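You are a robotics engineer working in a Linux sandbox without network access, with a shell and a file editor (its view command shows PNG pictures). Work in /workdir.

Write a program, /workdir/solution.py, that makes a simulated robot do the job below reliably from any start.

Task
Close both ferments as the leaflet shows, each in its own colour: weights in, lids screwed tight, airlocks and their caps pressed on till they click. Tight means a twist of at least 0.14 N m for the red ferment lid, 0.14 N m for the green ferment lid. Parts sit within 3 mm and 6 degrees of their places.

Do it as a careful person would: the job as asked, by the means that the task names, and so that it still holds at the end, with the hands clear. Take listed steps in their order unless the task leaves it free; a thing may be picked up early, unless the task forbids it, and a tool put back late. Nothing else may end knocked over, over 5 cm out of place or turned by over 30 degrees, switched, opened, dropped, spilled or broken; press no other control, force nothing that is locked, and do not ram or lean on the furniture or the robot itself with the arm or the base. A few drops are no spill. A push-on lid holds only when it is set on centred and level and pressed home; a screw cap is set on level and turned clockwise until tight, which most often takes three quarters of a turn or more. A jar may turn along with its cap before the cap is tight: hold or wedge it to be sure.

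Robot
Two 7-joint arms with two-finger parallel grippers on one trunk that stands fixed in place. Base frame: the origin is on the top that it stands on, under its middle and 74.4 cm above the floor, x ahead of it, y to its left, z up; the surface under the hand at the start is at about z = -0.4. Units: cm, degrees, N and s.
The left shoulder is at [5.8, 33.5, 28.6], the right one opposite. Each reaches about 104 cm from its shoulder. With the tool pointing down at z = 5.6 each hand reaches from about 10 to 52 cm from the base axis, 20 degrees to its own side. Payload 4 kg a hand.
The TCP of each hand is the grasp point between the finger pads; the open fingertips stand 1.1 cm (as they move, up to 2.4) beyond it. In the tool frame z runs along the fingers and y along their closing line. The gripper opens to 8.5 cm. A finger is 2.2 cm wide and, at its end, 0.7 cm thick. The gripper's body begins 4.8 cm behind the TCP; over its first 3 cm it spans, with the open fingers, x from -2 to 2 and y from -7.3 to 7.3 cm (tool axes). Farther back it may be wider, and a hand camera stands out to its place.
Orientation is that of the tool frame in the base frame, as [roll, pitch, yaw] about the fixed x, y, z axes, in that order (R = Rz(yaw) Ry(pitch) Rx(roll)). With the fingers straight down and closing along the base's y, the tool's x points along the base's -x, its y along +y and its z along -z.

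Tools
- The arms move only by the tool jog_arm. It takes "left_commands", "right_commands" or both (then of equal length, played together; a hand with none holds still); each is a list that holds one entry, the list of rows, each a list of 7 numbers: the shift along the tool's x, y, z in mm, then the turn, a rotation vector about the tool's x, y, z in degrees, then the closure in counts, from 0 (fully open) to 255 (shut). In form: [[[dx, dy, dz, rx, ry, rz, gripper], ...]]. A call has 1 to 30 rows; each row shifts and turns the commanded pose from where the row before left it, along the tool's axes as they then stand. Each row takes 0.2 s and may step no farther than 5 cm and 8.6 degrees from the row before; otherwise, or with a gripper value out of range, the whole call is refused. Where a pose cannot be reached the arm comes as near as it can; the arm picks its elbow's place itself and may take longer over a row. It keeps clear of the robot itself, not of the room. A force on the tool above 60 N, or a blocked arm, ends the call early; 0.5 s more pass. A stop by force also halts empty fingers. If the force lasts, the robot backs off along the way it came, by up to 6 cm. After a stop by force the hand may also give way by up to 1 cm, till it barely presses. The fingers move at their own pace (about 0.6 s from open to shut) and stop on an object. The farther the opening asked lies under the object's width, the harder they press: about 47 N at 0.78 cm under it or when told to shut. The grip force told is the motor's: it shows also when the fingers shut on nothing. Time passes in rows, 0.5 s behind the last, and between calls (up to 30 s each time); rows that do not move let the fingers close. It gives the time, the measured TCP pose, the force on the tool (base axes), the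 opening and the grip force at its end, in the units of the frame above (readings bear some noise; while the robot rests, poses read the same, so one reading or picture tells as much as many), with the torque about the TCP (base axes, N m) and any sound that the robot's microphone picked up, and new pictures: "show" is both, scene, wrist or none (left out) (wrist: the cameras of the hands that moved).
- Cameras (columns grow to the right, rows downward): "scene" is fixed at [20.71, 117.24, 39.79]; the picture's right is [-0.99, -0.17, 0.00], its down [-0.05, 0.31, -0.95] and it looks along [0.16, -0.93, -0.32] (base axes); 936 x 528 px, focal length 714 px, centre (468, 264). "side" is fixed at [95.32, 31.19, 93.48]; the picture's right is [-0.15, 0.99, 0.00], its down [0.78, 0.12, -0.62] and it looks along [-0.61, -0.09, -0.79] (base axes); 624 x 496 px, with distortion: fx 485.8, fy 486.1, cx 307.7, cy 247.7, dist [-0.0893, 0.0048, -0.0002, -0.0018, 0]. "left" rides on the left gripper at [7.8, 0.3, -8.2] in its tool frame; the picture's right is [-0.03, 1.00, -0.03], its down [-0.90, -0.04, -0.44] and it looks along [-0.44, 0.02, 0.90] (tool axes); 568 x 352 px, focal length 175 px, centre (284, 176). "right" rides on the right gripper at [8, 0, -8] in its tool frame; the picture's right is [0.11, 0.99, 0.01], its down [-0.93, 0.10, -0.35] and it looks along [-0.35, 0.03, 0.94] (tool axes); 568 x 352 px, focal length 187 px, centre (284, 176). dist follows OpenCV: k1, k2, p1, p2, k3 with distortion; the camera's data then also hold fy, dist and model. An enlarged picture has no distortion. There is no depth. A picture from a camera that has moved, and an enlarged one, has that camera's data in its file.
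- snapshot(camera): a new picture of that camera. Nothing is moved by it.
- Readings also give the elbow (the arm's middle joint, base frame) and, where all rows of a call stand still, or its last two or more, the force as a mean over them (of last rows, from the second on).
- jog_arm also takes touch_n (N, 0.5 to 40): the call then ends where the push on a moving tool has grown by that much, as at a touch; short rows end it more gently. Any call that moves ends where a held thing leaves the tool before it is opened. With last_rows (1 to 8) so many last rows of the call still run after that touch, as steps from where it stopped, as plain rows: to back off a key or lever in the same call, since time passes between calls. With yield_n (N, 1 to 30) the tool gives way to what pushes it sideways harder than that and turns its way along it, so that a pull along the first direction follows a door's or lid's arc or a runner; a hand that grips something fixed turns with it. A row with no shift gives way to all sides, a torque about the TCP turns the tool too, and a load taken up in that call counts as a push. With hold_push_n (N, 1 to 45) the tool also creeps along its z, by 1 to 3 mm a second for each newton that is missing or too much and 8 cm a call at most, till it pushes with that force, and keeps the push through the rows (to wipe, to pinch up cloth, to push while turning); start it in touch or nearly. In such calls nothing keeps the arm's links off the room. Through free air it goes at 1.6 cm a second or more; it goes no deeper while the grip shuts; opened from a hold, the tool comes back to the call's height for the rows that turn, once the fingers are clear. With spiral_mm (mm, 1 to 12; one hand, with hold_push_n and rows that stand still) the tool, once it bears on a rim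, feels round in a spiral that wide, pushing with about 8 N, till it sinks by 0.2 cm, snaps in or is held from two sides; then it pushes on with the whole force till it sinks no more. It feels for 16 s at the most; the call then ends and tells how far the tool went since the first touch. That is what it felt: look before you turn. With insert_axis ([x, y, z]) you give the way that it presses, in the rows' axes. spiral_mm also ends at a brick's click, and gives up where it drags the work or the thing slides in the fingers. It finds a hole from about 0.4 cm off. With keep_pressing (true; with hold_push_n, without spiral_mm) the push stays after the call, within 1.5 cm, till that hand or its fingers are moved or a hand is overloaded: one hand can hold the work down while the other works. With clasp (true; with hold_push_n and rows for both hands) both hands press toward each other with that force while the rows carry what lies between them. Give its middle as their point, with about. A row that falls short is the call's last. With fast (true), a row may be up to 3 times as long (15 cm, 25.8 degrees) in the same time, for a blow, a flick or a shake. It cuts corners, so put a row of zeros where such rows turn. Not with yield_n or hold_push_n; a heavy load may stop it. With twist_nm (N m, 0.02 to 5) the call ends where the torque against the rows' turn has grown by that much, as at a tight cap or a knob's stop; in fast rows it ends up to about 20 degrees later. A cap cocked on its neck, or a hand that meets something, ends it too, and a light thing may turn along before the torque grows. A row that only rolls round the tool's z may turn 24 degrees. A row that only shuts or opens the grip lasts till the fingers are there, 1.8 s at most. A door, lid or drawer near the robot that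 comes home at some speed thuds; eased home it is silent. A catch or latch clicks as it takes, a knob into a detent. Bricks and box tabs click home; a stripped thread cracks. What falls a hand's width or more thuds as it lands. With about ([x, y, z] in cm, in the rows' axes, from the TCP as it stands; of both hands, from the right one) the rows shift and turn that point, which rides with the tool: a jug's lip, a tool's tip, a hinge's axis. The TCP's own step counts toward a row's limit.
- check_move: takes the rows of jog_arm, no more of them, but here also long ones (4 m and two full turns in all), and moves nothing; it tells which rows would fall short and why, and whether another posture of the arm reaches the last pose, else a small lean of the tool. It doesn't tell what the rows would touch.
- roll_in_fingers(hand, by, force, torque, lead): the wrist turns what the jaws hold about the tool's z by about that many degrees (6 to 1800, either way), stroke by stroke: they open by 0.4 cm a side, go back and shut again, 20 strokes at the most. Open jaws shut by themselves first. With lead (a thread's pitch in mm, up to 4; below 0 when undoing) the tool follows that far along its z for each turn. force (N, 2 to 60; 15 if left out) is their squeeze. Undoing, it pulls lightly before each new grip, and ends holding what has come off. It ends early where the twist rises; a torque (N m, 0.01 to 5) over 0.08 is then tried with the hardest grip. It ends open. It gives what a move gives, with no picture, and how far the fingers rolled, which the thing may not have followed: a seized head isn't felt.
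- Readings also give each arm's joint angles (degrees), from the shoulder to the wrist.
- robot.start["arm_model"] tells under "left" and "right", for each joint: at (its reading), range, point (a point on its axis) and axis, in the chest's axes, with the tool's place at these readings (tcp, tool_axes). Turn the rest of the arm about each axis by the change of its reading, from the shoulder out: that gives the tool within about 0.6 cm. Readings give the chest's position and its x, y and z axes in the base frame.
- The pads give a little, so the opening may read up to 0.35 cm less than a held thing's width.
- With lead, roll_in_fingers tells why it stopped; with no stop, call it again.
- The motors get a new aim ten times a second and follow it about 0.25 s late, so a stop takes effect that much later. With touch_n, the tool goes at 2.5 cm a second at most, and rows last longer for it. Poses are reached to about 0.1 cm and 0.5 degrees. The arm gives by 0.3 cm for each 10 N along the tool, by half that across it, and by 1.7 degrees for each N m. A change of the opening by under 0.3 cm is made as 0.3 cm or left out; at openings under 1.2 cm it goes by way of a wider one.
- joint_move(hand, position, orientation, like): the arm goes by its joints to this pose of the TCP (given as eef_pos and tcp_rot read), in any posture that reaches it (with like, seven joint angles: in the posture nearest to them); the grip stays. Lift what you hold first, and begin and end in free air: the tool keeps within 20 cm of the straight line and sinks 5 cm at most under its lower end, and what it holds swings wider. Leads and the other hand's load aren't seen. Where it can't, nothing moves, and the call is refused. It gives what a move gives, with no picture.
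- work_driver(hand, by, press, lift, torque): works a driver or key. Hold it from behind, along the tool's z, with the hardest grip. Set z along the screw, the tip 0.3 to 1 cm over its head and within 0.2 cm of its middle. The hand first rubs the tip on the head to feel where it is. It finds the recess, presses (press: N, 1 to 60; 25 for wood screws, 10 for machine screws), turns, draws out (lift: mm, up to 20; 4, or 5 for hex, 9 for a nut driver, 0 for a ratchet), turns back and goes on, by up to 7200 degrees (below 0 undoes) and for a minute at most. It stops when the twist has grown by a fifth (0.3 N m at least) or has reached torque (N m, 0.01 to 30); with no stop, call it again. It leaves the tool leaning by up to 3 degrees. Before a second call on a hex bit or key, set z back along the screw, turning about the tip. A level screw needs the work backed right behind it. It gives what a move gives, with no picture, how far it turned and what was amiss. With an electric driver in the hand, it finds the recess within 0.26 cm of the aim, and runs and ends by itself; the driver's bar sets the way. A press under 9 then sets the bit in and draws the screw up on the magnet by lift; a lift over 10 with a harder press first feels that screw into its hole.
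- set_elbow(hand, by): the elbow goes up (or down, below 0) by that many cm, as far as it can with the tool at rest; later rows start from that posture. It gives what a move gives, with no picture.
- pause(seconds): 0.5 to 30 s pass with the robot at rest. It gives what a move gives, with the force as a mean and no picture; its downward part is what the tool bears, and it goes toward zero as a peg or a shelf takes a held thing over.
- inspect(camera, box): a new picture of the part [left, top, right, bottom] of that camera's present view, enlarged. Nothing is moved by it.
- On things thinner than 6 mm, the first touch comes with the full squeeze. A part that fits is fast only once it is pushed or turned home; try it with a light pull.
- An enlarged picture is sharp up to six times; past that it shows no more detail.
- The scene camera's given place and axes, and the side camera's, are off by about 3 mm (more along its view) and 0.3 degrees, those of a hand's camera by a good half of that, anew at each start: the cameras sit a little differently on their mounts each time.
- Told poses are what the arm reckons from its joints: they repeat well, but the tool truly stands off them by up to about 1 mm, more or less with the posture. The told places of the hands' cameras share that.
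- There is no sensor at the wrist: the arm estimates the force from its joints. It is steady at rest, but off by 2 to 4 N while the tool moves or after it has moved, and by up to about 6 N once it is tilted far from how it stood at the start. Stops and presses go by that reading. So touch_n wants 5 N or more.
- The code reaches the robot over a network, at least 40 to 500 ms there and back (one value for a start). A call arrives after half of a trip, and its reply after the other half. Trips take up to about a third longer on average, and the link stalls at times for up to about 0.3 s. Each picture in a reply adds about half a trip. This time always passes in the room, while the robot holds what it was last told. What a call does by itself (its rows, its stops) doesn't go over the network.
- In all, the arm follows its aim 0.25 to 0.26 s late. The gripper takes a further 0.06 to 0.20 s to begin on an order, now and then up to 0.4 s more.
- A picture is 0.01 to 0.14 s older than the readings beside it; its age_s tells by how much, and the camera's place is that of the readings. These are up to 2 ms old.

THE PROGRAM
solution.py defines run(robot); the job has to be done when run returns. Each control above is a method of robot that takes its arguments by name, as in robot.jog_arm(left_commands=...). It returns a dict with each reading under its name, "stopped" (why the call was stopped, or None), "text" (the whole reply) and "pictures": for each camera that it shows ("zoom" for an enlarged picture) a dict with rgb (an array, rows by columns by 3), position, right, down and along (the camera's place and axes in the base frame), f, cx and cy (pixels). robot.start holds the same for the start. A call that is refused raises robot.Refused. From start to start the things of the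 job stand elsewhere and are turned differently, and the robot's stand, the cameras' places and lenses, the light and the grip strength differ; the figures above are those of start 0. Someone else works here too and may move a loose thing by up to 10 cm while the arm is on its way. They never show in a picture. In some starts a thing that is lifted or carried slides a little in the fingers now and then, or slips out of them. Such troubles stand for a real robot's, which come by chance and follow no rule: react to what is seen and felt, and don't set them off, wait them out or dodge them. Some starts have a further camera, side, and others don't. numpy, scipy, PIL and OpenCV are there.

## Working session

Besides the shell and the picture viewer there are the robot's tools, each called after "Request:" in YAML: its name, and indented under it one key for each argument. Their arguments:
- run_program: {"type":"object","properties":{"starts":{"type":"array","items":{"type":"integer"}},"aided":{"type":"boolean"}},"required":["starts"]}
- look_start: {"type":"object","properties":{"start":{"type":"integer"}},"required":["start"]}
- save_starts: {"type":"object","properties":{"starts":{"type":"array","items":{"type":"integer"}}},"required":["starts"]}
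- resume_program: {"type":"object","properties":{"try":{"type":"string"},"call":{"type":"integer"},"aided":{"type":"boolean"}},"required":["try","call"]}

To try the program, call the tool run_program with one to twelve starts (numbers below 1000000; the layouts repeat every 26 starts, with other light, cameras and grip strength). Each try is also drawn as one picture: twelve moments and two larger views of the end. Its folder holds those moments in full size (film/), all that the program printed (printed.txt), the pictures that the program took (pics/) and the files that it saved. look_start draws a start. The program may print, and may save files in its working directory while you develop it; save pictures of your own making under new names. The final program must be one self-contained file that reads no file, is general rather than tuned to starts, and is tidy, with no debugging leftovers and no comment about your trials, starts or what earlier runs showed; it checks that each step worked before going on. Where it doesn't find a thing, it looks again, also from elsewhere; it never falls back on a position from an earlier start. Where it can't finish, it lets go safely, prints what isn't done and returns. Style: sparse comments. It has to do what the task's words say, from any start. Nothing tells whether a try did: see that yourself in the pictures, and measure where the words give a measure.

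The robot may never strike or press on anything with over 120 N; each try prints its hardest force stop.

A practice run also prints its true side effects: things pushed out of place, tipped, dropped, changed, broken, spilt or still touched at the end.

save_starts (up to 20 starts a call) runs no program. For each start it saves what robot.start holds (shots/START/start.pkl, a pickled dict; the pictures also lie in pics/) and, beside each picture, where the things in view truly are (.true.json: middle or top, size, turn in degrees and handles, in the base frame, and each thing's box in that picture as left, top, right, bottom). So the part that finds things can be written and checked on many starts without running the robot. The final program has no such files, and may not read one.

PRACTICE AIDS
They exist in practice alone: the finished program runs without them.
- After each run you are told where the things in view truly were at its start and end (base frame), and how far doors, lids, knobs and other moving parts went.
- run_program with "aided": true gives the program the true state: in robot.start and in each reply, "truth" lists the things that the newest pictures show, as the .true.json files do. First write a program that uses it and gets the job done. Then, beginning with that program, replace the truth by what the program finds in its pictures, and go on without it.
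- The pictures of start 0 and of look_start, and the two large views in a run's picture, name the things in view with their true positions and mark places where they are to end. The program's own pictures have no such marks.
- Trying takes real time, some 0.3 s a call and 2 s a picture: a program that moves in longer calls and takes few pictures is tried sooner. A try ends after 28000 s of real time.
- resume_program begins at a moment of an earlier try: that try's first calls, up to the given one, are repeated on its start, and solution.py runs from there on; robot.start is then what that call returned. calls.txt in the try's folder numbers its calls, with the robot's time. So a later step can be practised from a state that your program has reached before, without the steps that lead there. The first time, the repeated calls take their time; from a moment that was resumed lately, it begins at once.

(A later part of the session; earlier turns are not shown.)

Request:
run_program:
  starts: [300,301,302,303,304,305,306,307,308]

```text
start 300: the program ran to its end; ended at 1248 s after 756 calls; force stops 0; side effects: none; picture: runs/049_start300/film.png
truly, at the start (base frame, cm): ferment stand middle [20.6, 9.0, 1.5], turned -51.0 degrees; chilli jar middle [25.9, 41.9, 6.8], turned 102.0 degrees; pickle weight middle [18.0, 40.1, 2.5], turned 165.0 degrees; airlock bell middle [24.4, 60.3, 3.0], turned 146.0 degrees; gherkin jar middle [41.7, -24.8, 6.8], turned -79.0 degrees; pickle weight middle [32.9, -27.7, 2.5], turned -73.0 degrees; airlock bell middle [42.0, -11.7, 3.0], turned -38.0 degrees; red ferment lid middle [20.0, 50.1, 2.1], turned 1.0 degrees; red airlock middle [28.0, 50.7, 2.7], turned -54.0 degrees; red airlock cap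 middle [12.1, 58.7, 1.7], turned -73.0 degrees; green ferment lid middle [30.4, -19.0, 2.1], turned -73.0 degrees; green airlock middle [39.2, -16.4, 5.3], turned -73.0 degrees; green airlock cap middle [24.3, -11.7, 1.7], turned 142.0 degrees; ferment leaflet middle [49.9, 54.9, 13.1], turned -83.0 degrees; butter muslin middle [52.6, 19.0, 3.0], its own corners [[39.3, 19.0, 3.7], [50.0, 10.8, 0.3], [55.5, 8.0, 1.8], [52.4, 19.6, 6.5]], 28% lying open; enamel tray middle [51.3, 15.4, 1.1], turned -79.0 degrees
truly, at the end (base frame, cm): ferment stand middle [20.7, 9.1, 1.5], turned -51.0 degrees; chilli jar middle [17.3, 13.7, 7.1], turned 116.0 degrees; pickle weight middle [17.2, 13.6, 10.6], turned 100.0 degrees; airlock bell middle [17.3, 13.8, 17.5], turned 30.0 degrees; gherkin jar middle [24.4, 5.1, 7.1], turned -57.0 degrees; pickle weight middle [24.4, 5.1, 10.6], turned -62.0 degrees; airlock bell middle [24.4, 5.0, 17.5], turned -44.0 degrees; red ferment lid middle [17.3, 13.7, 12.6], turned -108.0 degrees; red airlock middle [17.3, 13.7, 16.6], turned 79.0 degrees; red airlock cap middle [17.3, 13.7, 20.7], turned 116.0 degrees; green ferment lid middle [24.4, 5.1, 12.6], turned -175.0 degrees; green airlock middle [24.4, 5.1, 16.6], turned -81.0 degrees; green airlock cap middle [24.4, 5.1, 20.7], turned 165.0 degrees; little jam jar middle [16.8, -69.5, 3.3], turned -70.0 degrees; little honey jar middle [18.5, -80.4, 3.3], turned -70.0 degrees; mint tea caddy middle [28.7, -77.8, 3.4], turned -88.0 degrees
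Setback: the red ferment's airlock is not where it was.
Setback: the fingers met something beside the red ferment's airlock.
Both ferments are closed.

start 301: the program ran to its end; ended at 935 s after 668 calls; force stops 0; side effects: none; picture: runs/049_start301/film.png
truly, at the start (base frame, cm): ferment stand middle [19.3, -10.4, 1.2], turned -95.0 degrees; chilli jar middle [26.3, 18.0, 6.5], turned 10.0 degrees; pickle weight middle [16.9, 17.8, 2.1], turned -4.0 degrees; airlock bell middle [28.6, 41.6, 2.6], turned -53.0 degrees; gherkin jar middle [30.8, -46.9, 6.5], turned -85.0 degrees; pickle weight middle [21.8, -48.9, 2.1], turned -79.0 degrees; airlock bell middle [25.8, -31.7, 2.6], turned 41.0 degrees; red ferment lid middle [21.4, 26.9, 1.7], turned -111.0 degrees; red airlock middle [27.8, 23.9, 2.3], turned -43.0 degrees; red airlock cap middle [17.7, 41.8, 1.4], turned 29.0 degrees; green ferment lid middle [20.1, -40.1, 1.7], turned -79.0 degrees; green airlock middle [39.2, -27.4, 1.1], turned 180.0 degrees; green airlock cap middle [23.2, -27.4, 1.4], turned -16.0 degrees; ferment leaflet middle [53.5, 33.1, 12.8], turned -91.0 degrees; butter muslin middle [56.0, -1.5, 2.7], its own corners [[43.2, 2.3, 3.4], [51.1, -8.7, -0.1], [55.8, -13.0, 1.5], [55.9, -0.9, 6.1]], 28% lying open; enamel tray middle [53.7, -4.6, 0.8], turned -95.0 degrees
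truly, at the end (base frame, cm): ferment stand middle [19.4, -10.4, 1.2], turned -95.0 degrees; chilli jar middle [20.1, -4.7, 6.8], turned 23.0 degrees; pickle weight middle [20.1, -4.8, 10.2], turned -6.0 degrees; airlock bell middle [20.0, -4.7, 17.1], turned -113.0 degrees; gherkin jar middle [19.1, -15.9, 6.8], turned -99.0 degrees; pickle weight middle [19.2, -16.0, 10.2], turned -18.0 degrees; airlock bell middle [19.1, -15.9, 17.1], turned 59.0 degrees; red ferment lid middle [20.1, -4.7, 12.2], turned 175.0 degrees; red airlock middle [20.1, -4.7, 16.3], turned -46.0 degrees; red airlock cap middle [20.1, -4.7, 20.3], turned -51.0 degrees; green ferment lid middle [19.1, -15.9, 12.2], turned -94.0 degrees; green airlock middle [19.1, -15.9, 16.3], turned -155.0 degrees; green airlock cap middle [19.1, -15.9, 20.3], turned -21.0 degrees; address label middle [18.5, -91.9, 7.0], turned -91.0 degrees; label feeder middle [21.1, -91.9, 3.3], turned -91.0 degrees; fruit leather box middle [8.4, -86.9, 1.3], turned -124.0 degrees
Both ferments are closed.

start 302: the program ran to its end; ended at 1116 s after 690 calls; force stops 0; side effects: none; picture: runs/049_start302/film.png
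truly, at the start (base frame, cm): ferment stand middle [26.6, -11.5, 1.0], turned -62.0 degrees; chilli jar middle [30.0, 19.6, 6.3], turned 63.0 degrees; pickle weight middle [20.8, 17.7, 1.9], turned 5.0 degrees; airlock bell middle [29.3, 35.3, 2.4], turned -46.0 degrees; gherkin jar middle [40.7, -50.2, 6.3], turned -94.0 degrees; pickle weight middle [31.5, -50.8, 1.9], turned -88.0 degrees; airlock bell middle [41.9, -33.6, 2.4], turned 27.0 degrees; red ferment lid middle [18.9, 26.4, 1.5], turned 168.0 degrees; red airlock middle [32.9, 36.0, 2.1], turned -82.0 degrees; red airlock cap middle [21.3, 37.4, 1.2], turned -76.0 degrees; green ferment lid middle [31.3, -41.8, 1.5], turned -88.0 degrees; green airlock middle [40.5, -41.5, 4.8], turned -88.0 degrees; green airlock cap middle [32.2, -31.5, 1.2], turned 119.0 degrees; butter muslin middle [53.6, -3.5, 2.5], its own corners [[41.0, -7.7, 3.4], [53.6, -12.1, -0.2], [59.8, -13.2, 1.4], [53.1, -3.0, 5.9]], 28% lying open; ferment leaflet middle [53.7, 34.2, 12.6], turned -83.0 degrees; enamel tray middle [53.4, -7.3, 0.6], turned -62.0 degrees
truly, at the end (base frame, cm): ferment stand middle [26.6, -11.5, 1.0], turned -62.0 degrees; chilli jar middle [24.4, -6.4, 6.6], turned 68.0 degrees; pickle weight middle [24.4, -6.4, 10.0], turned -7.0 degrees; airlock bell middle [24.3, -6.3, 17.0], turned -84.0 degrees; gherkin jar middle [29.4, -16.2, 6.6], turned -39.0 degrees; pickle weight middle [29.4, -16.2, 10.0], turned -49.0 degrees; airlock bell middle [29.4, -16.3, 17.0], turned 78.0 degrees; red ferment lid middle [24.4, -6.4, 12.1], turned 113.0 degrees; red airlock middle [24.4, -6.4, 16.1], turned 26.0 degrees; red airlock cap middle [24.4, -6.4, 20.1], turned -138.0 degrees; green ferment lid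 middle [29.4, -16.2, 12.1], turned 163.0 degrees; green airlock middle [29.4, -16.2, 16.1], turned -30.0 degrees; green airlock cap middle [29.4, -16.2, 20.1], turned 132.0 degrees; fruit leather box middle [21.6, -91.8, 3.8], turned 20.0 degrees; little jam jar middle [14.0, -91.3, 2.7], turned -75.0 degrees; address label middle [37.4, -93.7, 6.8], turned -83.0 degrees
Setback: the red ferment's weight has moved.
Both ferments are closed.

start 303: the program ran to its end; ended at 961 s after 626 calls; force stops 0; side effects: none; picture: runs/049_start303/film.png
truly, at the start (base frame, cm): ferment stand middle [21.6, 1.8, 1.5], turned -63.0 degrees; chilli jar middle [43.1, 20.7, 2.8], turned 83.0 degrees; pickle weight middle [25.7, 23.9, 2.5], turned -115.0 degrees; airlock bell middle [27.4, 41.7, 3.0], turned 63.0 degrees; gherkin jar middle [24.6, -46.0, 6.8], turned -104.0 degrees; pickle weight middle [15.4, -45.1, 2.5], turned -98.0 degrees; airlock bell middle [29.1, -22.5, 0.9], turned 174.0 degrees; red ferment lid middle [27.3, 47.1, 1.8], turned -154.0 degrees; red airlock middle [20.9, 32.1, 2.7], turned -97.0 degrees; red airlock cap middle [39.9, 40.3, 1.4], turned 70.0 degrees; green ferment lid middle [16.6, -36.2, 2.1], turned -98.0 degrees; green airlock middle [24.2, -27.4, 2.7], turned -111.0 degrees; green airlock cap middle [16.6, -26.3, 1.7], turned -126.0 degrees; butter muslin middle [55.3, -1.4, 3.0], its own corners [[42.6, 2.4, 3.7], [50.3, -8.6, 0.3], [55.1, -13.0, 1.8], [55.2, -0.8, 6.4]], 28% lying open; enamel tray middle [53.0, -4.5, 1.1], turned -96.0 degrees; blue t-shirt middle [53.4, -36.3, 3.1], its own corners (two of the hem, then the upper outer ends) [[55.9, -35.2, 0.0], [54.8, -38.9, 1.2], [51.1,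 -29.0, 0.0], [55.9, -43.9, 0.0]], the middle of its top edge [48.8, -35.2, 0.0], 20% lying open
truly, at the end (base frame, cm): ferment stand middle [21.6, 1.8, 1.5], turned -63.0 degrees; chilli jar middle [19.3, 7.0, 7.1], turned -120.0 degrees; pickle weight middle [19.3, 7.0, 10.6], turned -112.0 degrees; airlock bell middle [19.4, 7.1, 17.5], turned 17.0 degrees; gherkin jar middle [16.3, -17.7, 2.8], turned -140.0 degrees; pickle weight middle [19.1, -21.0, 2.6], turned -141.0 degrees; airlock bell middle [29.1, -22.5, 0.9], turned 174.0 degrees; red ferment lid middle [19.3, 7.0, 12.6], turned -27.0 degrees; red airlock middle [19.3, 7.0, 16.6], turned 24.0 degrees; red airlock cap middle [19.3, 7.0, 20.6], turned -73.0 degrees; green ferment lid middle [20.0, -22.0, 2.9], turned -138.0 degrees; green airlock middle [24.1, -27.6, 2.7], turned -121.0 degrees; green airlock cap middle [16.6, -26.3, 1.7], turned -126.0 degrees; address label middle [10.1, -86.3, 7.4], turned -98.0 degrees; label feeder middle [12.7, -86.6, 3.6], turned -98.0 degrees; fruit leather box middle [-1.4, -78.6, 2.1], turned -94.0 degrees
Setback: the green ferment's lid does not come tight.
Not done: green ferment's lid, green ferment's airlock, green ferment's bell, green ferment's cap.

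start 304: the program ran to its end; ended at 1058 s after 672 calls; force stops 0; side effects: none; picture: runs/049_start304/film.png
truly, at the start (base frame, cm): ferment stand middle [20.8, -7.1, 1.1], turned -119.0 degrees; chilli jar middle [37.2, 22.3, 6.4], turned -110.0 degrees; pickle weight middle [26.7, 22.3, 2.1], turned -98.0 degrees; airlock bell middle [36.1, 35.5, 2.6], turned -147.0 degrees; gherkin jar middle [24.4, -50.4, 6.4], turned -105.0 degrees; pickle weight middle [15.3, -49.4, 2.1], turned -99.0 degrees; airlock bell middle [24.7, -31.3, 2.6], turned 159.0 degrees; red ferment lid middle [28.0, 31.2, 1.7], turned -98.0 degrees; red airlock middle [29.0, 39.8, 2.3], turned -77.0 degrees; red airlock cap middle [21.6, 24.5, 1.0], turned -9.0 degrees; green ferment lid middle [16.6, -40.5, 1.7], turned -99.0 degrees; green airlock middle [41.0, -44.0, 1.1], turned -18.0 degrees; green airlock cap middle [15.4, -28.6, 1.3], turned 146.0 degrees; butter muslin middle [53.8, -10.9, 2.7], its own corners [[40.5, -9.5, 3.4], [50.2, -18.7, -0.1], [55.5, -22.2, 1.5], [53.5, -10.2, 6.1]], 28% lying open; enamel tray middle [52.0, -14.3, 0.7], turned -86.0 degrees; ferment leaflet middle [60.1, 24.3, 12.8], turned -94.0 degrees
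truly, at the end (base frame, cm): ferment stand middle [20.8, -7.0, 1.1], turned -119.0 degrees; chilli jar middle [23.7, -2.2, 6.7], turned 168.0 degrees; pickle weight middle [23.7, -2.3, 10.2], turned -118.0 degrees; airlock bell middle [23.6, -2.3, 17.1], turned 152.0 degrees; gherkin jar middle [18.4, -12.0, 6.7], turned -22.0 degrees; pickle weight middle [18.5, -11.8, 10.2], turned -30.0 degrees; airlock bell middle [18.4, -12.0, 17.1], turned 173.0 degrees; red ferment lid middle [23.7, -2.2, 12.2], turned 151.0 degrees; red airlock middle [23.7, -2.2, 16.3], turned 38.0 degrees; red airlock cap middle [23.7, -2.2, 20.3], turned 140.0 degrees; green ferment lid middle [18.4, -12.0, 12.2], turned -143.0 degrees; green airlock middle [18.4, -12.0, 16.3], turned -8.0 degrees; green airlock cap middle [18.4, -12.0, 20.3], turned 146.0 degrees; address label middle [9.9, -92.5, 7.0], turned -99.0 degrees; label feeder middle [12.4, -92.9, 3.2], turned -99.0 degrees; fruit leather box middle [-1.6, -84.8, 4.0], turned 173.0 degrees
Both ferments are closed.

start 305: the program ran to its end; ended at 1107 s after 633 calls; force stops 0; side effects: none; picture: runs/049_start305/film.png
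truly, at the start (base frame, cm): ferment stand middle [30.3, -11.1, 1.6], turned -85.0 degrees; chilli jar middle [44.5, 20.0, 4.4], turned -88.0 degrees; pickle weight middle [22.5, 13.7, 2.6], turned -180.0 degrees; airlock bell middle [20.9, 32.0, 3.1], turned 22.0 degrees; gherkin jar middle [41.1, -51.3, 6.9], turned -90.0 degrees; pickle weight middle [32.0, -52.5, 2.6], turned -84.0 degrees; airlock bell middle [37.3, -32.6, 3.1], turned 73.0 degrees; red ferment lid middle [28.9, 18.5, 2.2], turned 91.0 degrees; red airlock middle [32.4, 38.6, 2.8], turned 41.0 degrees; red airlock cap middle [20.6, 36.7, 1.8], turned 6.0 degrees; green ferment lid middle [31.1, -43.5, 2.2], turned -84.0 degrees; green airlock middle [40.3, -42.6, 5.4], turned -84.0 degrees; green airlock cap middle [27.3, -33.5, 1.8], turned -154.0 degrees; ferment leaflet middle [58.2, 25.7, 13.2], turned -86.0 degrees; butter muslin middle [53.8, -9.2, 3.2], its own corners [[40.6, -7.1, 3.9], [49.8, -16.9, 0.4], [55.0, -20.6, 2.0], [53.6, -8.5, 6.5]], 28% lying open; enamel tray middle [51.8, -12.5, 1.2], turned -88.0 degrees
truly, at the end (base frame, cm): ferment stand middle [30.3, -11.1, 1.6], turned -85.0 degrees; chilli jar middle [30.0, -5.4, 7.2], turned 105.0 degrees; pickle weight middle [30.1, -5.4, 10.7], turned 149.0 degrees; airlock bell middle [29.9, -5.4, 17.6], turned 37.0 degrees; gherkin jar middle [31.1, -16.5, 7.2], turned -48.0 degrees; pickle weight middle [31.1, -16.5, 10.7], turned -45.0 degrees; airlock bell middle [31.0, -16.5, 17.6], turned 94.0 degrees; red ferment lid middle [30.0, -5.4, 12.7], turned -10.0 degrees; red airlock middle [30.0, -5.4, 16.8], turned 52.0 degrees; red airlock cap middle [30.0, -5.4, 20.8], turned -12.0 degrees; green ferment lid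 middle [31.1, -16.5, 12.7], turned -143.0 degrees; green airlock middle [31.1, -16.5, 16.8], turned -51.0 degrees; green airlock cap middle [31.1, -16.5, 20.8], turned 177.0 degrees; fruit leather box middle [22.9, -90.8, 4.5], turned -173.0 degrees; little jam jar middle [12.5, -92.8, 3.4], turned -76.0 degrees; address label middle [35.9, -95.6, 7.5], turned -84.0 degrees
Both ferments are closed.

start 306: the program ran to its end; ended at 1016 s after 616 calls; force stops 0; side effects: none; picture: runs/049_start306/film.png
truly, at the start (base frame, cm): ferment stand middle [23.9, -14.9, 1.3], turned -119.0 degrees; chilli jar middle [36.4, 14.9, 6.6], turned -19.0 degrees; pickle weight middle [20.0, 13.7, 2.3], turned 148.0 degrees; airlock bell middle [30.8, 25.5, 2.8], turned 160.0 degrees; gherkin jar middle [29.4, -57.8, 6.6], turned -98.0 degrees; pickle weight middle [17.2, -38.8, 2.3], turned -145.0 degrees; airlock bell middle [28.9, -37.6, 2.8], turned -139.0 degrees; red ferment lid middle [23.3, 21.7, 1.9], turned -92.0 degrees; red airlock middle [29.7, 30.5, 2.5], turned -102.0 degrees; red airlock cap middle [22.6, 29.7, 1.5], turned 161.0 degrees; green ferment lid middle [20.6, -48.8, 1.9], turned -92.0 degrees; green airlock middle [26.9, -41.9, 2.5], turned -23.0 degrees; green airlock cap middle [33.5, -39.2, 1.5], turned 145.0 degrees; ferment leaflet middle [53.9, 21.0, 12.9], turned -94.0 degrees; butter muslin middle [52.5, -13.0, 2.8], its own corners [[39.4, -11.0, 3.6], [48.6, -20.7, 0.1], [53.8, -24.5, 1.6], [52.3, -12.4, 6.2]], 28% lying open; chilli board middle [27.8, 21.0, 0.9], turned -92.0 degrees
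truly, at the end (base frame, cm): ferment stand middle [23.9, -14.8, 1.3], turned -119.0 degrees; chilli jar middle [26.7, -10.0, 6.9], turned -16.0 degrees; pickle weight middle [26.7, -10.0, 10.4], turned 120.0 degrees; airlock bell middle [26.7, -10.1, 17.3], turned 162.0 degrees; gherkin jar middle [21.3, -19.8, 6.9], turned -61.0 degrees; pickle weight middle [21.3, -19.8, 10.4], turned -65.0 degrees; airlock bell middle [21.2, -19.8, 17.3], turned -142.0 degrees; red ferment lid middle [26.7, -10.0, 12.4], turned 162.0 degrees; red airlock middle [26.7, -10.0, 16.4], turned 82.0 degrees; red airlock cap middle [26.7, -10.0, 20.5], turned 179.0 degrees; green ferment lid middle [21.3, -19.8, 12.4], turned -117.0 degrees; green airlock middle [21.3, -19.8, 16.4], turned -37.0 degrees; green airlock cap middle [21.3, -19.8, 20.5], turned -168.0 degrees; address label middle [19.6, -101.3, 7.2], turned -92.0 degrees
Both ferments are closed.

start 307: the program ran to its end; ended at 1289 s after 714 calls; force stops 0; side effects: none; picture: runs/049_start307/film.png
truly, at the start (base frame, cm): ferment stand middle [25.8, -13.5, 1.1], turned -98.0 degrees; chilli jar middle [28.1, 17.3, 6.4], turned 79.0 degrees; pickle weight middle [35.9, 32.8, 2.0], turned -176.0 degrees; airlock bell middle [42.7, 25.4, 0.4], turned 90.0 degrees; gherkin jar middle [33.0, -54.9, 6.4], turned -105.0 degrees; pickle weight middle [23.9, -53.7, 2.0], turned -99.0 degrees; airlock bell middle [35.7, -38.4, 2.5], turned -99.0 degrees; red ferment lid middle [31.4, 26.1, 1.6], turned -132.0 degrees; red airlock middle [18.4, 22.3, 1.0], turned -72.0 degrees; red airlock cap middle [27.9, 36.7, 1.3], turned -23.0 degrees; green ferment lid middle [25.3, -44.9,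 1.6], turned -99.0 degrees; green airlock middle [41.6, -37.7, 1.9], turned 23.0 degrees; green airlock cap middle [30.3, -34.1, 1.3], turned 7.0 degrees; blue t-shirt middle [56.5, -48.0, 2.0], its own corners (two of the hem, then the upper outer ends) [[47.2, -49.1, -0.4], [53.7, -52.7, -0.4], [60.7, -58.9, -0.5], [51.9, -39.9, -0.5]], the middle of its top edge [66.4, -50.6, -0.4], 24% lying open; ferment leaflet middle [58.8, 27.9, 12.7], turned -88.0 degrees; butter muslin middle [56.6, -10.0, 2.6], its own corners [[43.3, -9.6, 3.3], [53.6, -18.1, -0.1], [59.1, -21.2, 1.5], [56.3, -9.4, 6.0]], 28% lying open
truly, at the end (base frame, cm): ferment stand middle [25.8, -13.4, 1.1], turned -99.0 degrees; chilli jar middle [26.8, -8.0, 6.7], turned 77.0 degrees; pickle weight middle [26.8, -7.8, 10.1], turned 108.0 degrees; airlock bell middle [26.8, -7.9, 17.1], turned -65.0 degrees; gherkin jar middle [25.1, -19.0, 6.7], turned 32.0 degrees; pickle weight middle [25.1, -19.0, 10.1], turned 39.0 degrees; airlock bell middle [25.1, -19.0, 17.1], turned -45.0 degrees; red ferment lid middle [26.8, -8.0, 12.2], turned 139.0 degrees; red airlock middle [26.8, -8.0, 16.2], turned -108.0 degrees; red airlock cap middle [26.8, -8.0, 20.2], turned -91.0 degrees; green ferment lid middle [25.1, -19.0, 12.2], turned -65.0 degrees; green airlock middle [25.1, -19.0, 16.2], turned -52.0 degrees; green airlock cap middle [25.1, -19.0, 20.2], turned 14.0 degrees; address label middle [23.4, -95.5, 6.9], turned -92.0 degrees; fruit leather box middle [14.3, -91.7, 1.7], turned -91.0 degrees; label feeder middle [26.0, -95.6, 3.2], turned -92.0 degrees
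Both ferments are closed.

start 308: the program ran to its end; ended at 1153 s after 724 calls; force stops 0; side effects: none; picture: runs/049_start308/film.png
truly, at the start (base frame, cm): ferment stand middle [17.8, -11.1, 1.0], turned -107.0 degrees; chilli jar middle [35.7, 15.5, 6.3], turned 52.0 degrees; pickle weight middle [23.9, 19.0, 1.9], turned -173.0 degrees; airlock bell middle [33.9, 40.2, 2.4], turned 155.0 degrees; gherkin jar middle [24.5, -50.7, 6.3], turned -111.0 degrees; pickle weight middle [15.6, -48.6, 1.9], turned -105.0 degrees; airlock bell middle [28.9, -31.2, 2.4], turned 74.0 degrees; red ferment lid middle [31.3, 30.2, 1.5], turned -34.0 degrees; red airlock middle [41.5, 32.3, 2.1], turned -82.0 degrees; red airlock cap middle [30.0, 37.5, 1.2], turned -103.0 degrees; green ferment lid middle [17.9, -39.9, 1.5], turned -105.0 degrees; green airlock middle [26.8, -42.4, 4.8], turned -105.0 degrees; green airlock cap middle [20.1, -31.7, 1.2], turned -91.0 degrees; ferment leaflet middle [60.1, 21.1, 12.6], turned -97.0 degrees; butter muslin middle [56.2, -12.7, 2.5], its own corners [[43.2, -10.3, 3.2], [52.2, -20.3, -0.3], [57.2, -24.2, 1.3], [56.1, -12.1, 5.9]], 28% lying open; enamel tray middle [54.3, -16.0, 0.6], turned -90.0 degrees
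truly, at the end (base frame, cm): ferment stand middle [17.9, -11.1, 1.0], turned -106.0 degrees; chilli jar middle [19.9, -5.9, 6.6], turned 49.0 degrees; pickle weight middle [19.9, -6.0, 10.0], turned 168.0 degrees; airlock bell middle [19.8, -5.8, 16.9], turned 91.0 degrees; gherkin jar middle [16.8, -16.5, 6.6], turned -116.0 degrees; pickle weight middle [16.8, -16.5, 10.0], turned -5.0 degrees; airlock bell middle [16.8, -16.6, 16.9], turned 85.0 degrees; red ferment lid middle [19.9, -5.9, 12.0], turned 141.0 degrees; red airlock middle [19.9, -5.9, 16.1], turned 28.0 degrees; red airlock cap middle [19.9, -5.9, 20.1], turned -151.0 degrees; green ferment lid middle [16.8, -16.5, 12.0], turned -143.0 degrees; green airlock middle [16.8, -16.5, 16.1], turned -62.0 degrees; green airlock cap middle [16.8, -16.5, 20.1], turned -32.0 degrees; address label middle [8.4, -92.3, 6.8], turned -99.0 degrees; label feeder middle [11.0, -92.7, 3.1], turned -99.0 degrees
  return _methods._mean(a, axis=axis, dtype=dtype,
  ret = ret.dtype.type(ret / rcount)
Both ferments are closed.
```

```bash
cd /workdir && ls runs | tail -12 && ls runs/049_start303 runs/049_start303/film runs/049_start303/pics && cat runs/049_start303/printed.txt && wc -l src/* && md5sum solution.py
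```

```text
047_start230
048_start256
048_start257
049_start300
049_start301
049_start302
049_start303
049_start304
049_start305
049_start306
049_start307
049_start308
runs/049_start303:
calls.txt
film
film.png
pics
printed.txt
solution.py

runs/049_start303/film:
00_0s.png
01_37s.png
02_63s.png
03_124s.png
04_171s.png
05_242s.png
06_302s.png
07_416s.png
08_519s.png
09_711s.png
10_860s.png
11_961s.png

runs/049_start303/pics:
000_left.json
000_left.png
000_right.json
000_right.png
000_scene.json
000_scene.png
000_side.json
000_side.png
015_zoom.json
015_zoom.png
016_zoom.json
016_zoom.png
017_zoom.json
017_zoom.png
018_zoom.json
018_zoom.png
019_zoom.json
019_zoom.png
020_zoom.json
020_zoom.png
023_left.json
023_left.png
025_left.json
025_left.png
027_left.json
027_left.png
030_zoom.json
030_zoom.png
031_zoom.json
031_zoom.png
032_zoom.json
032_zoom.png
033_zoom.json
033_zoom.png
035_left.json
035_left.png
037_left.json
037_left.png
040_left.json
040_left.png
044_zoom.json
044_zoom.png
045_zoom.json
045_zoom.png
046_zoom.json
046_zoom.png
047_zoom.json
047_zoom.png
049_left.json
049_left.png
051_left.json
051_left.png
054_left.json
054_left.png
061_zoom.json
061_zoom.png
063_zoom.json
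063_zoom.png
064_zoom.json
064_zoom.png
065_zoom.json
065_zoom.png
066_zoom.json
066_zoom.png
067_zoom.json
067_zoom.png
069_right.json
069_right.png
071_right.json
071_right.png
074_right.json
074_right.png
076_zoom.json
076_zoom.png
077_zoom.json
077_zoom.png
078_zoom.json
078_zoom.png
079_zoom.json
079_zoom.png
081_right.json
081_right.png
084_right.json
084_right.png
086_right.json
086_right.png
090_zoom.json
090_zoom.png
091_zoom.json
091_zoom.png
092_zoom.json
092_zoom.png
093_zoom.json
093_zoom.png
095_right.json
095_right.png
097_right.json
097_right.png
100_right.json
100_right.png
105_zoom.json
105_zoom.png
115_zoom.json
115_zoom.png
120_zoom.json
120_zoom.png
122_zoom.json
122_zoom.png
125_zoom.json
125_zoom.png
128_zoom.json
128_zoom.png
136_zoom.json
136_zoom.png
138_zoom.json
138_zoom.png
140_zoom.json
140_zoom.png
151_zoom.json
151_zoom.png
153_zoom.json
153_zoom.png
159_zoom.json
159_zoom.png
162_zoom.json
162_zoom.png
164_zoom.json
164_zoom.png
169_zoom.json
169_zoom.png
176_zoom.json
176_zoom.png
178_zoom.json
178_zoom.png
180_zoom.json
180_zoom.png
190_zoom.json
190_zoom.png
193_zoom.json
193_zoom.png
195_zoom.json
195_zoom.png
197_zoom.json
197_zoom.png
202_zoom.json
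202_zoom.png
208_zoom.json
208_zoom.png
210_zoom.json
210_zoom.png
212_zoom.json
212_zoom.png
226_zoom.json
226_zoom.png
228_zoom.json
228_zoom.png
233_zoom.json
233_zoom.png
235_zoom.json
235_zoom.png
240_zoom.json
240_zoom.png
245_zoom.json
245_zoom.png
255_zoom.json
255_zoom.png
257_zoom.json
257_zoom.png
262_zoom.json
262_zoom.png
268_zoom.json
268_zoom.png
271_zoom.json
271_zoom.png
273_zoom.json
273_zoom.png
285_zoom.json
285_zoom.png
288_zoom.json
288_zoom.png
293_zoom.json
293_zoom.png
295_zoom.json
295_zoom.png
299_zoom.json
299_zoom.png
307_zoom.json
307_zoom.png
309_zoom.json
309_zoom.png
311_zoom.json
311_zoom.png
379_zoom.json
379_zoom.png
381_zoom.json
381_zoom.png
385_zoom.json
385_zoom.png
390_zoom.json
390_zoom.png
398_zoom.json
398_zoom.png
400_zoom.json
400_zoom.png
405_zoom.json
405_zoom.png
412_zoom.json
412_zoom.png
414_zoom.json
414_zoom.png
416_zoom.json
416_zoom.png
486_zoom.json
486_zoom.png
487_zoom.json
487_zoom.png
488_zoom.json
488_zoom.png
489_zoom.json
489_zoom.png
491_left.json
491_left.png
493_left.json
493_left.png
495_left.json
495_left.png
497_zoom.json
497_zoom.png
498_zoom.json
498_zoom.png
499_zoom.json
499_zoom.png
500_zoom.json
500_zoom.png
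502_left.json
502_left.png
504_left.json
504_left.png
506_left.json
506_left.png
508_zoom.json
508_zoom.png
509_zoom.json
509_zoom.png
510_zoom.json
510_zoom.png
511_zoom.json
511_zoom.png
513_left.json
513_left.png
515_left.json
515_left.png
517_left.json
517_left.png
523_zoom.json
523_zoom.png
524_zoom.json
524_zoom.png
525_zoom.json
525_zoom.png
526_zoom.json
526_zoom.png
528_right.json
528_right.png
530_right.json
530_right.png
532_right.json
532_right.png
534_zoom.json
534_zoom.png
535_zoom.json
535_zoom.png
536_zoom.json
536_zoom.png
537_zoom.json
537_zoom.png
539_right.json
539_right.png
541_right.json
541_right.png
543_right.json
543_right.png
546_zoom.json
546_zoom.png
547_zoom.json
547_zoom.png
548_zoom.json
548_zoom.png
549_zoom.json
549_zoom.png
551_right.json
551_right.png
553_right.json
553_right.png
555_right.json
555_right.png
561_zoom.json
561_zoom.png
564_zoom.json
564_zoom.png
569_zoom.json
569_zoom.png
576_zoom.json
576_zoom.png
578_zoom.json
578_zoom.png
580_zoom.json
580_zoom.png
604_zoom.json
604_zoom.png
607_zoom.json
607_zoom.png
613_zoom.json
613_zoom.png
619_zoom.json
619_zoom.png
621_zoom.json
621_zoom.png
623_zoom.json
623_zoom.png
634_zoom.json
634_zoom.png
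636_zoom.json
636_zoom.png
640_zoom.json
640_zoom.png
643_zoom.json
643_zoom.png
648_zoom.json
648_zoom.png
655_zoom.json
655_zoom.png
657_zoom.json
657_zoom.png
659_zoom.json
659_zoom.png
671_zoom.json
671_zoom.png
673_zoom.json
673_zoom.png
Setback: the green ferment's lid does not come tight.
Not done: green ferment's lid, green ferment's airlock, green ferment's bell, green ferment's cap.
  149 src/00_head.py
  118 src/10_chain.py
  138 src/15_shapes.py
  121 src/20_view.py
  291 src/25_fit.py
  205 src/30_world.py
  157 src/40_hand.py
  272 src/50_plan.py
  522 src/60_job.py
 1973 total
7a804d67f9d1b29f30ce69252c590fe9  solution.py
```

```bash
cd /workdir && cat runs/049_start303/calls.txt | cut -c1-220 | tail -120
```

```text
507 737.5 s snapshot
508 739.1 s jog_arm
509 739.3 s snapshot
510 773.2 s jog_arm
511 776.8 s joint_move
512 777.6 s jog_arm
513 781.2 s jog_arm
514 781.3 s inspect
515 783.5 s jog_arm
516 786.3 s joint_move
517 786.4 s inspect
518 788.2 s jog_arm
519 789.7 s jog_arm
520 790.5 s jog_arm
521 791.4 s jog_arm
522 791.5 s inspect
523 794.1 s jog_arm
524 795.8 s jog_arm
525 797.5 s jog_arm
526 801.5 s jog_arm
527 804.1 s joint_move
528 806.6 s jog_arm
529 806.7 s inspect
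530 808.2 s jog_arm
531 808.3 s inspect
532 810.1 s jog_arm
533 810.2 s inspect
534 811.8 s jog_arm
535 812.6 s jog_arm
536 813.5 s jog_arm
537 816.7 s jog_arm
538 818.6 s jog_arm
539 820.4 s jog_arm
540 822.4 s jog_arm
541 824.2 s jog_arm
542 825.5 s jog_arm
543 829.4 s jog_arm
544 830.3 s jog_arm
545 832.3 s joint_move
546 833.3 s jog_arm
547 834.2 s jog_arm
548 835.0 s jog_arm
549 837.3 s jog_arm
550 838.7 s jog_arm
551 841.0 s jog_arm
552 842.0 s jog_arm
553 843.2 s jog_arm
554 847.9 s jog_arm
555 849.0 s jog_arm
556 849.1 s inspect
557 851.3 s jog_arm
558 854.2 s joint_move
559 854.3 s inspect
560 856.4 s jog_arm
561 858.0 s jog_arm
562 858.9 s jog_arm
563 859.7 s jog_arm
564 859.9 s inspect
565 861.6 s jog_arm
566 863.4 s jog_arm
567 865.0 s jog_arm
568 868.3 s jog_arm
569 870.5 s joint_move
570 870.6 s inspect
571 872.1 s jog_arm
572 872.2 s inspect
573 873.2 s jog_arm
574 873.4 s inspect
575 874.7 s jog_arm
576 875.5 s jog_arm
577 876.4 s jog_arm
578 879.4 s jog_arm
579 880.3 s jog_arm
580 881.1 s jog_arm
581 882.2 s jog_arm
582 883.6 s jog_arm
583 885.0 s jog_arm
584 886.8 s jog_arm
585 887.0 s inspect
586 889.1 s jog_arm
587 889.3 s inspect
588 897.2 s jog_arm
589 901.2 s jog_arm
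590 903.9 s joint_move
591 904.1 s inspect
592 905.5 s jog_arm
593 905.6 s inspect
594 911.8 s jog_arm
595 913.6 s jog_arm
596 914.5 s jog_arm
597 915.3 s jog_arm
598 915.5 s inspect
599 917.2 s jog_arm
600 919.0 s jog_arm
601 920.6 s jog_arm
602 924.6 s jog_arm
603 927.1 s joint_move
604 929.5 s jog_arm
605 929.7 s inspect
606 931.1 s jog_arm
607 931.2 s inspect
608 933.3 s jog_arm
609 933.5 s inspect
610 934.9 s jog_arm
611 935.9 s jog_arm
612 936.8 s jog_arm
613 939.4 s jog_arm
614 941.3 s jog_arm
615 943.1 s jog_arm
616 944.6 s jog_arm
617 946.2 s jog_arm
618 947.4 s jog_arm
619 948.3 s jog_arm
620 950.6 s jog_arm
621 950.7 s inspect
622 952.3 s jog_arm
623 952.5 s inspect
624 956.5 s jog_arm
625 959.2 s joint_move
626 961.1 s jog_arm
```

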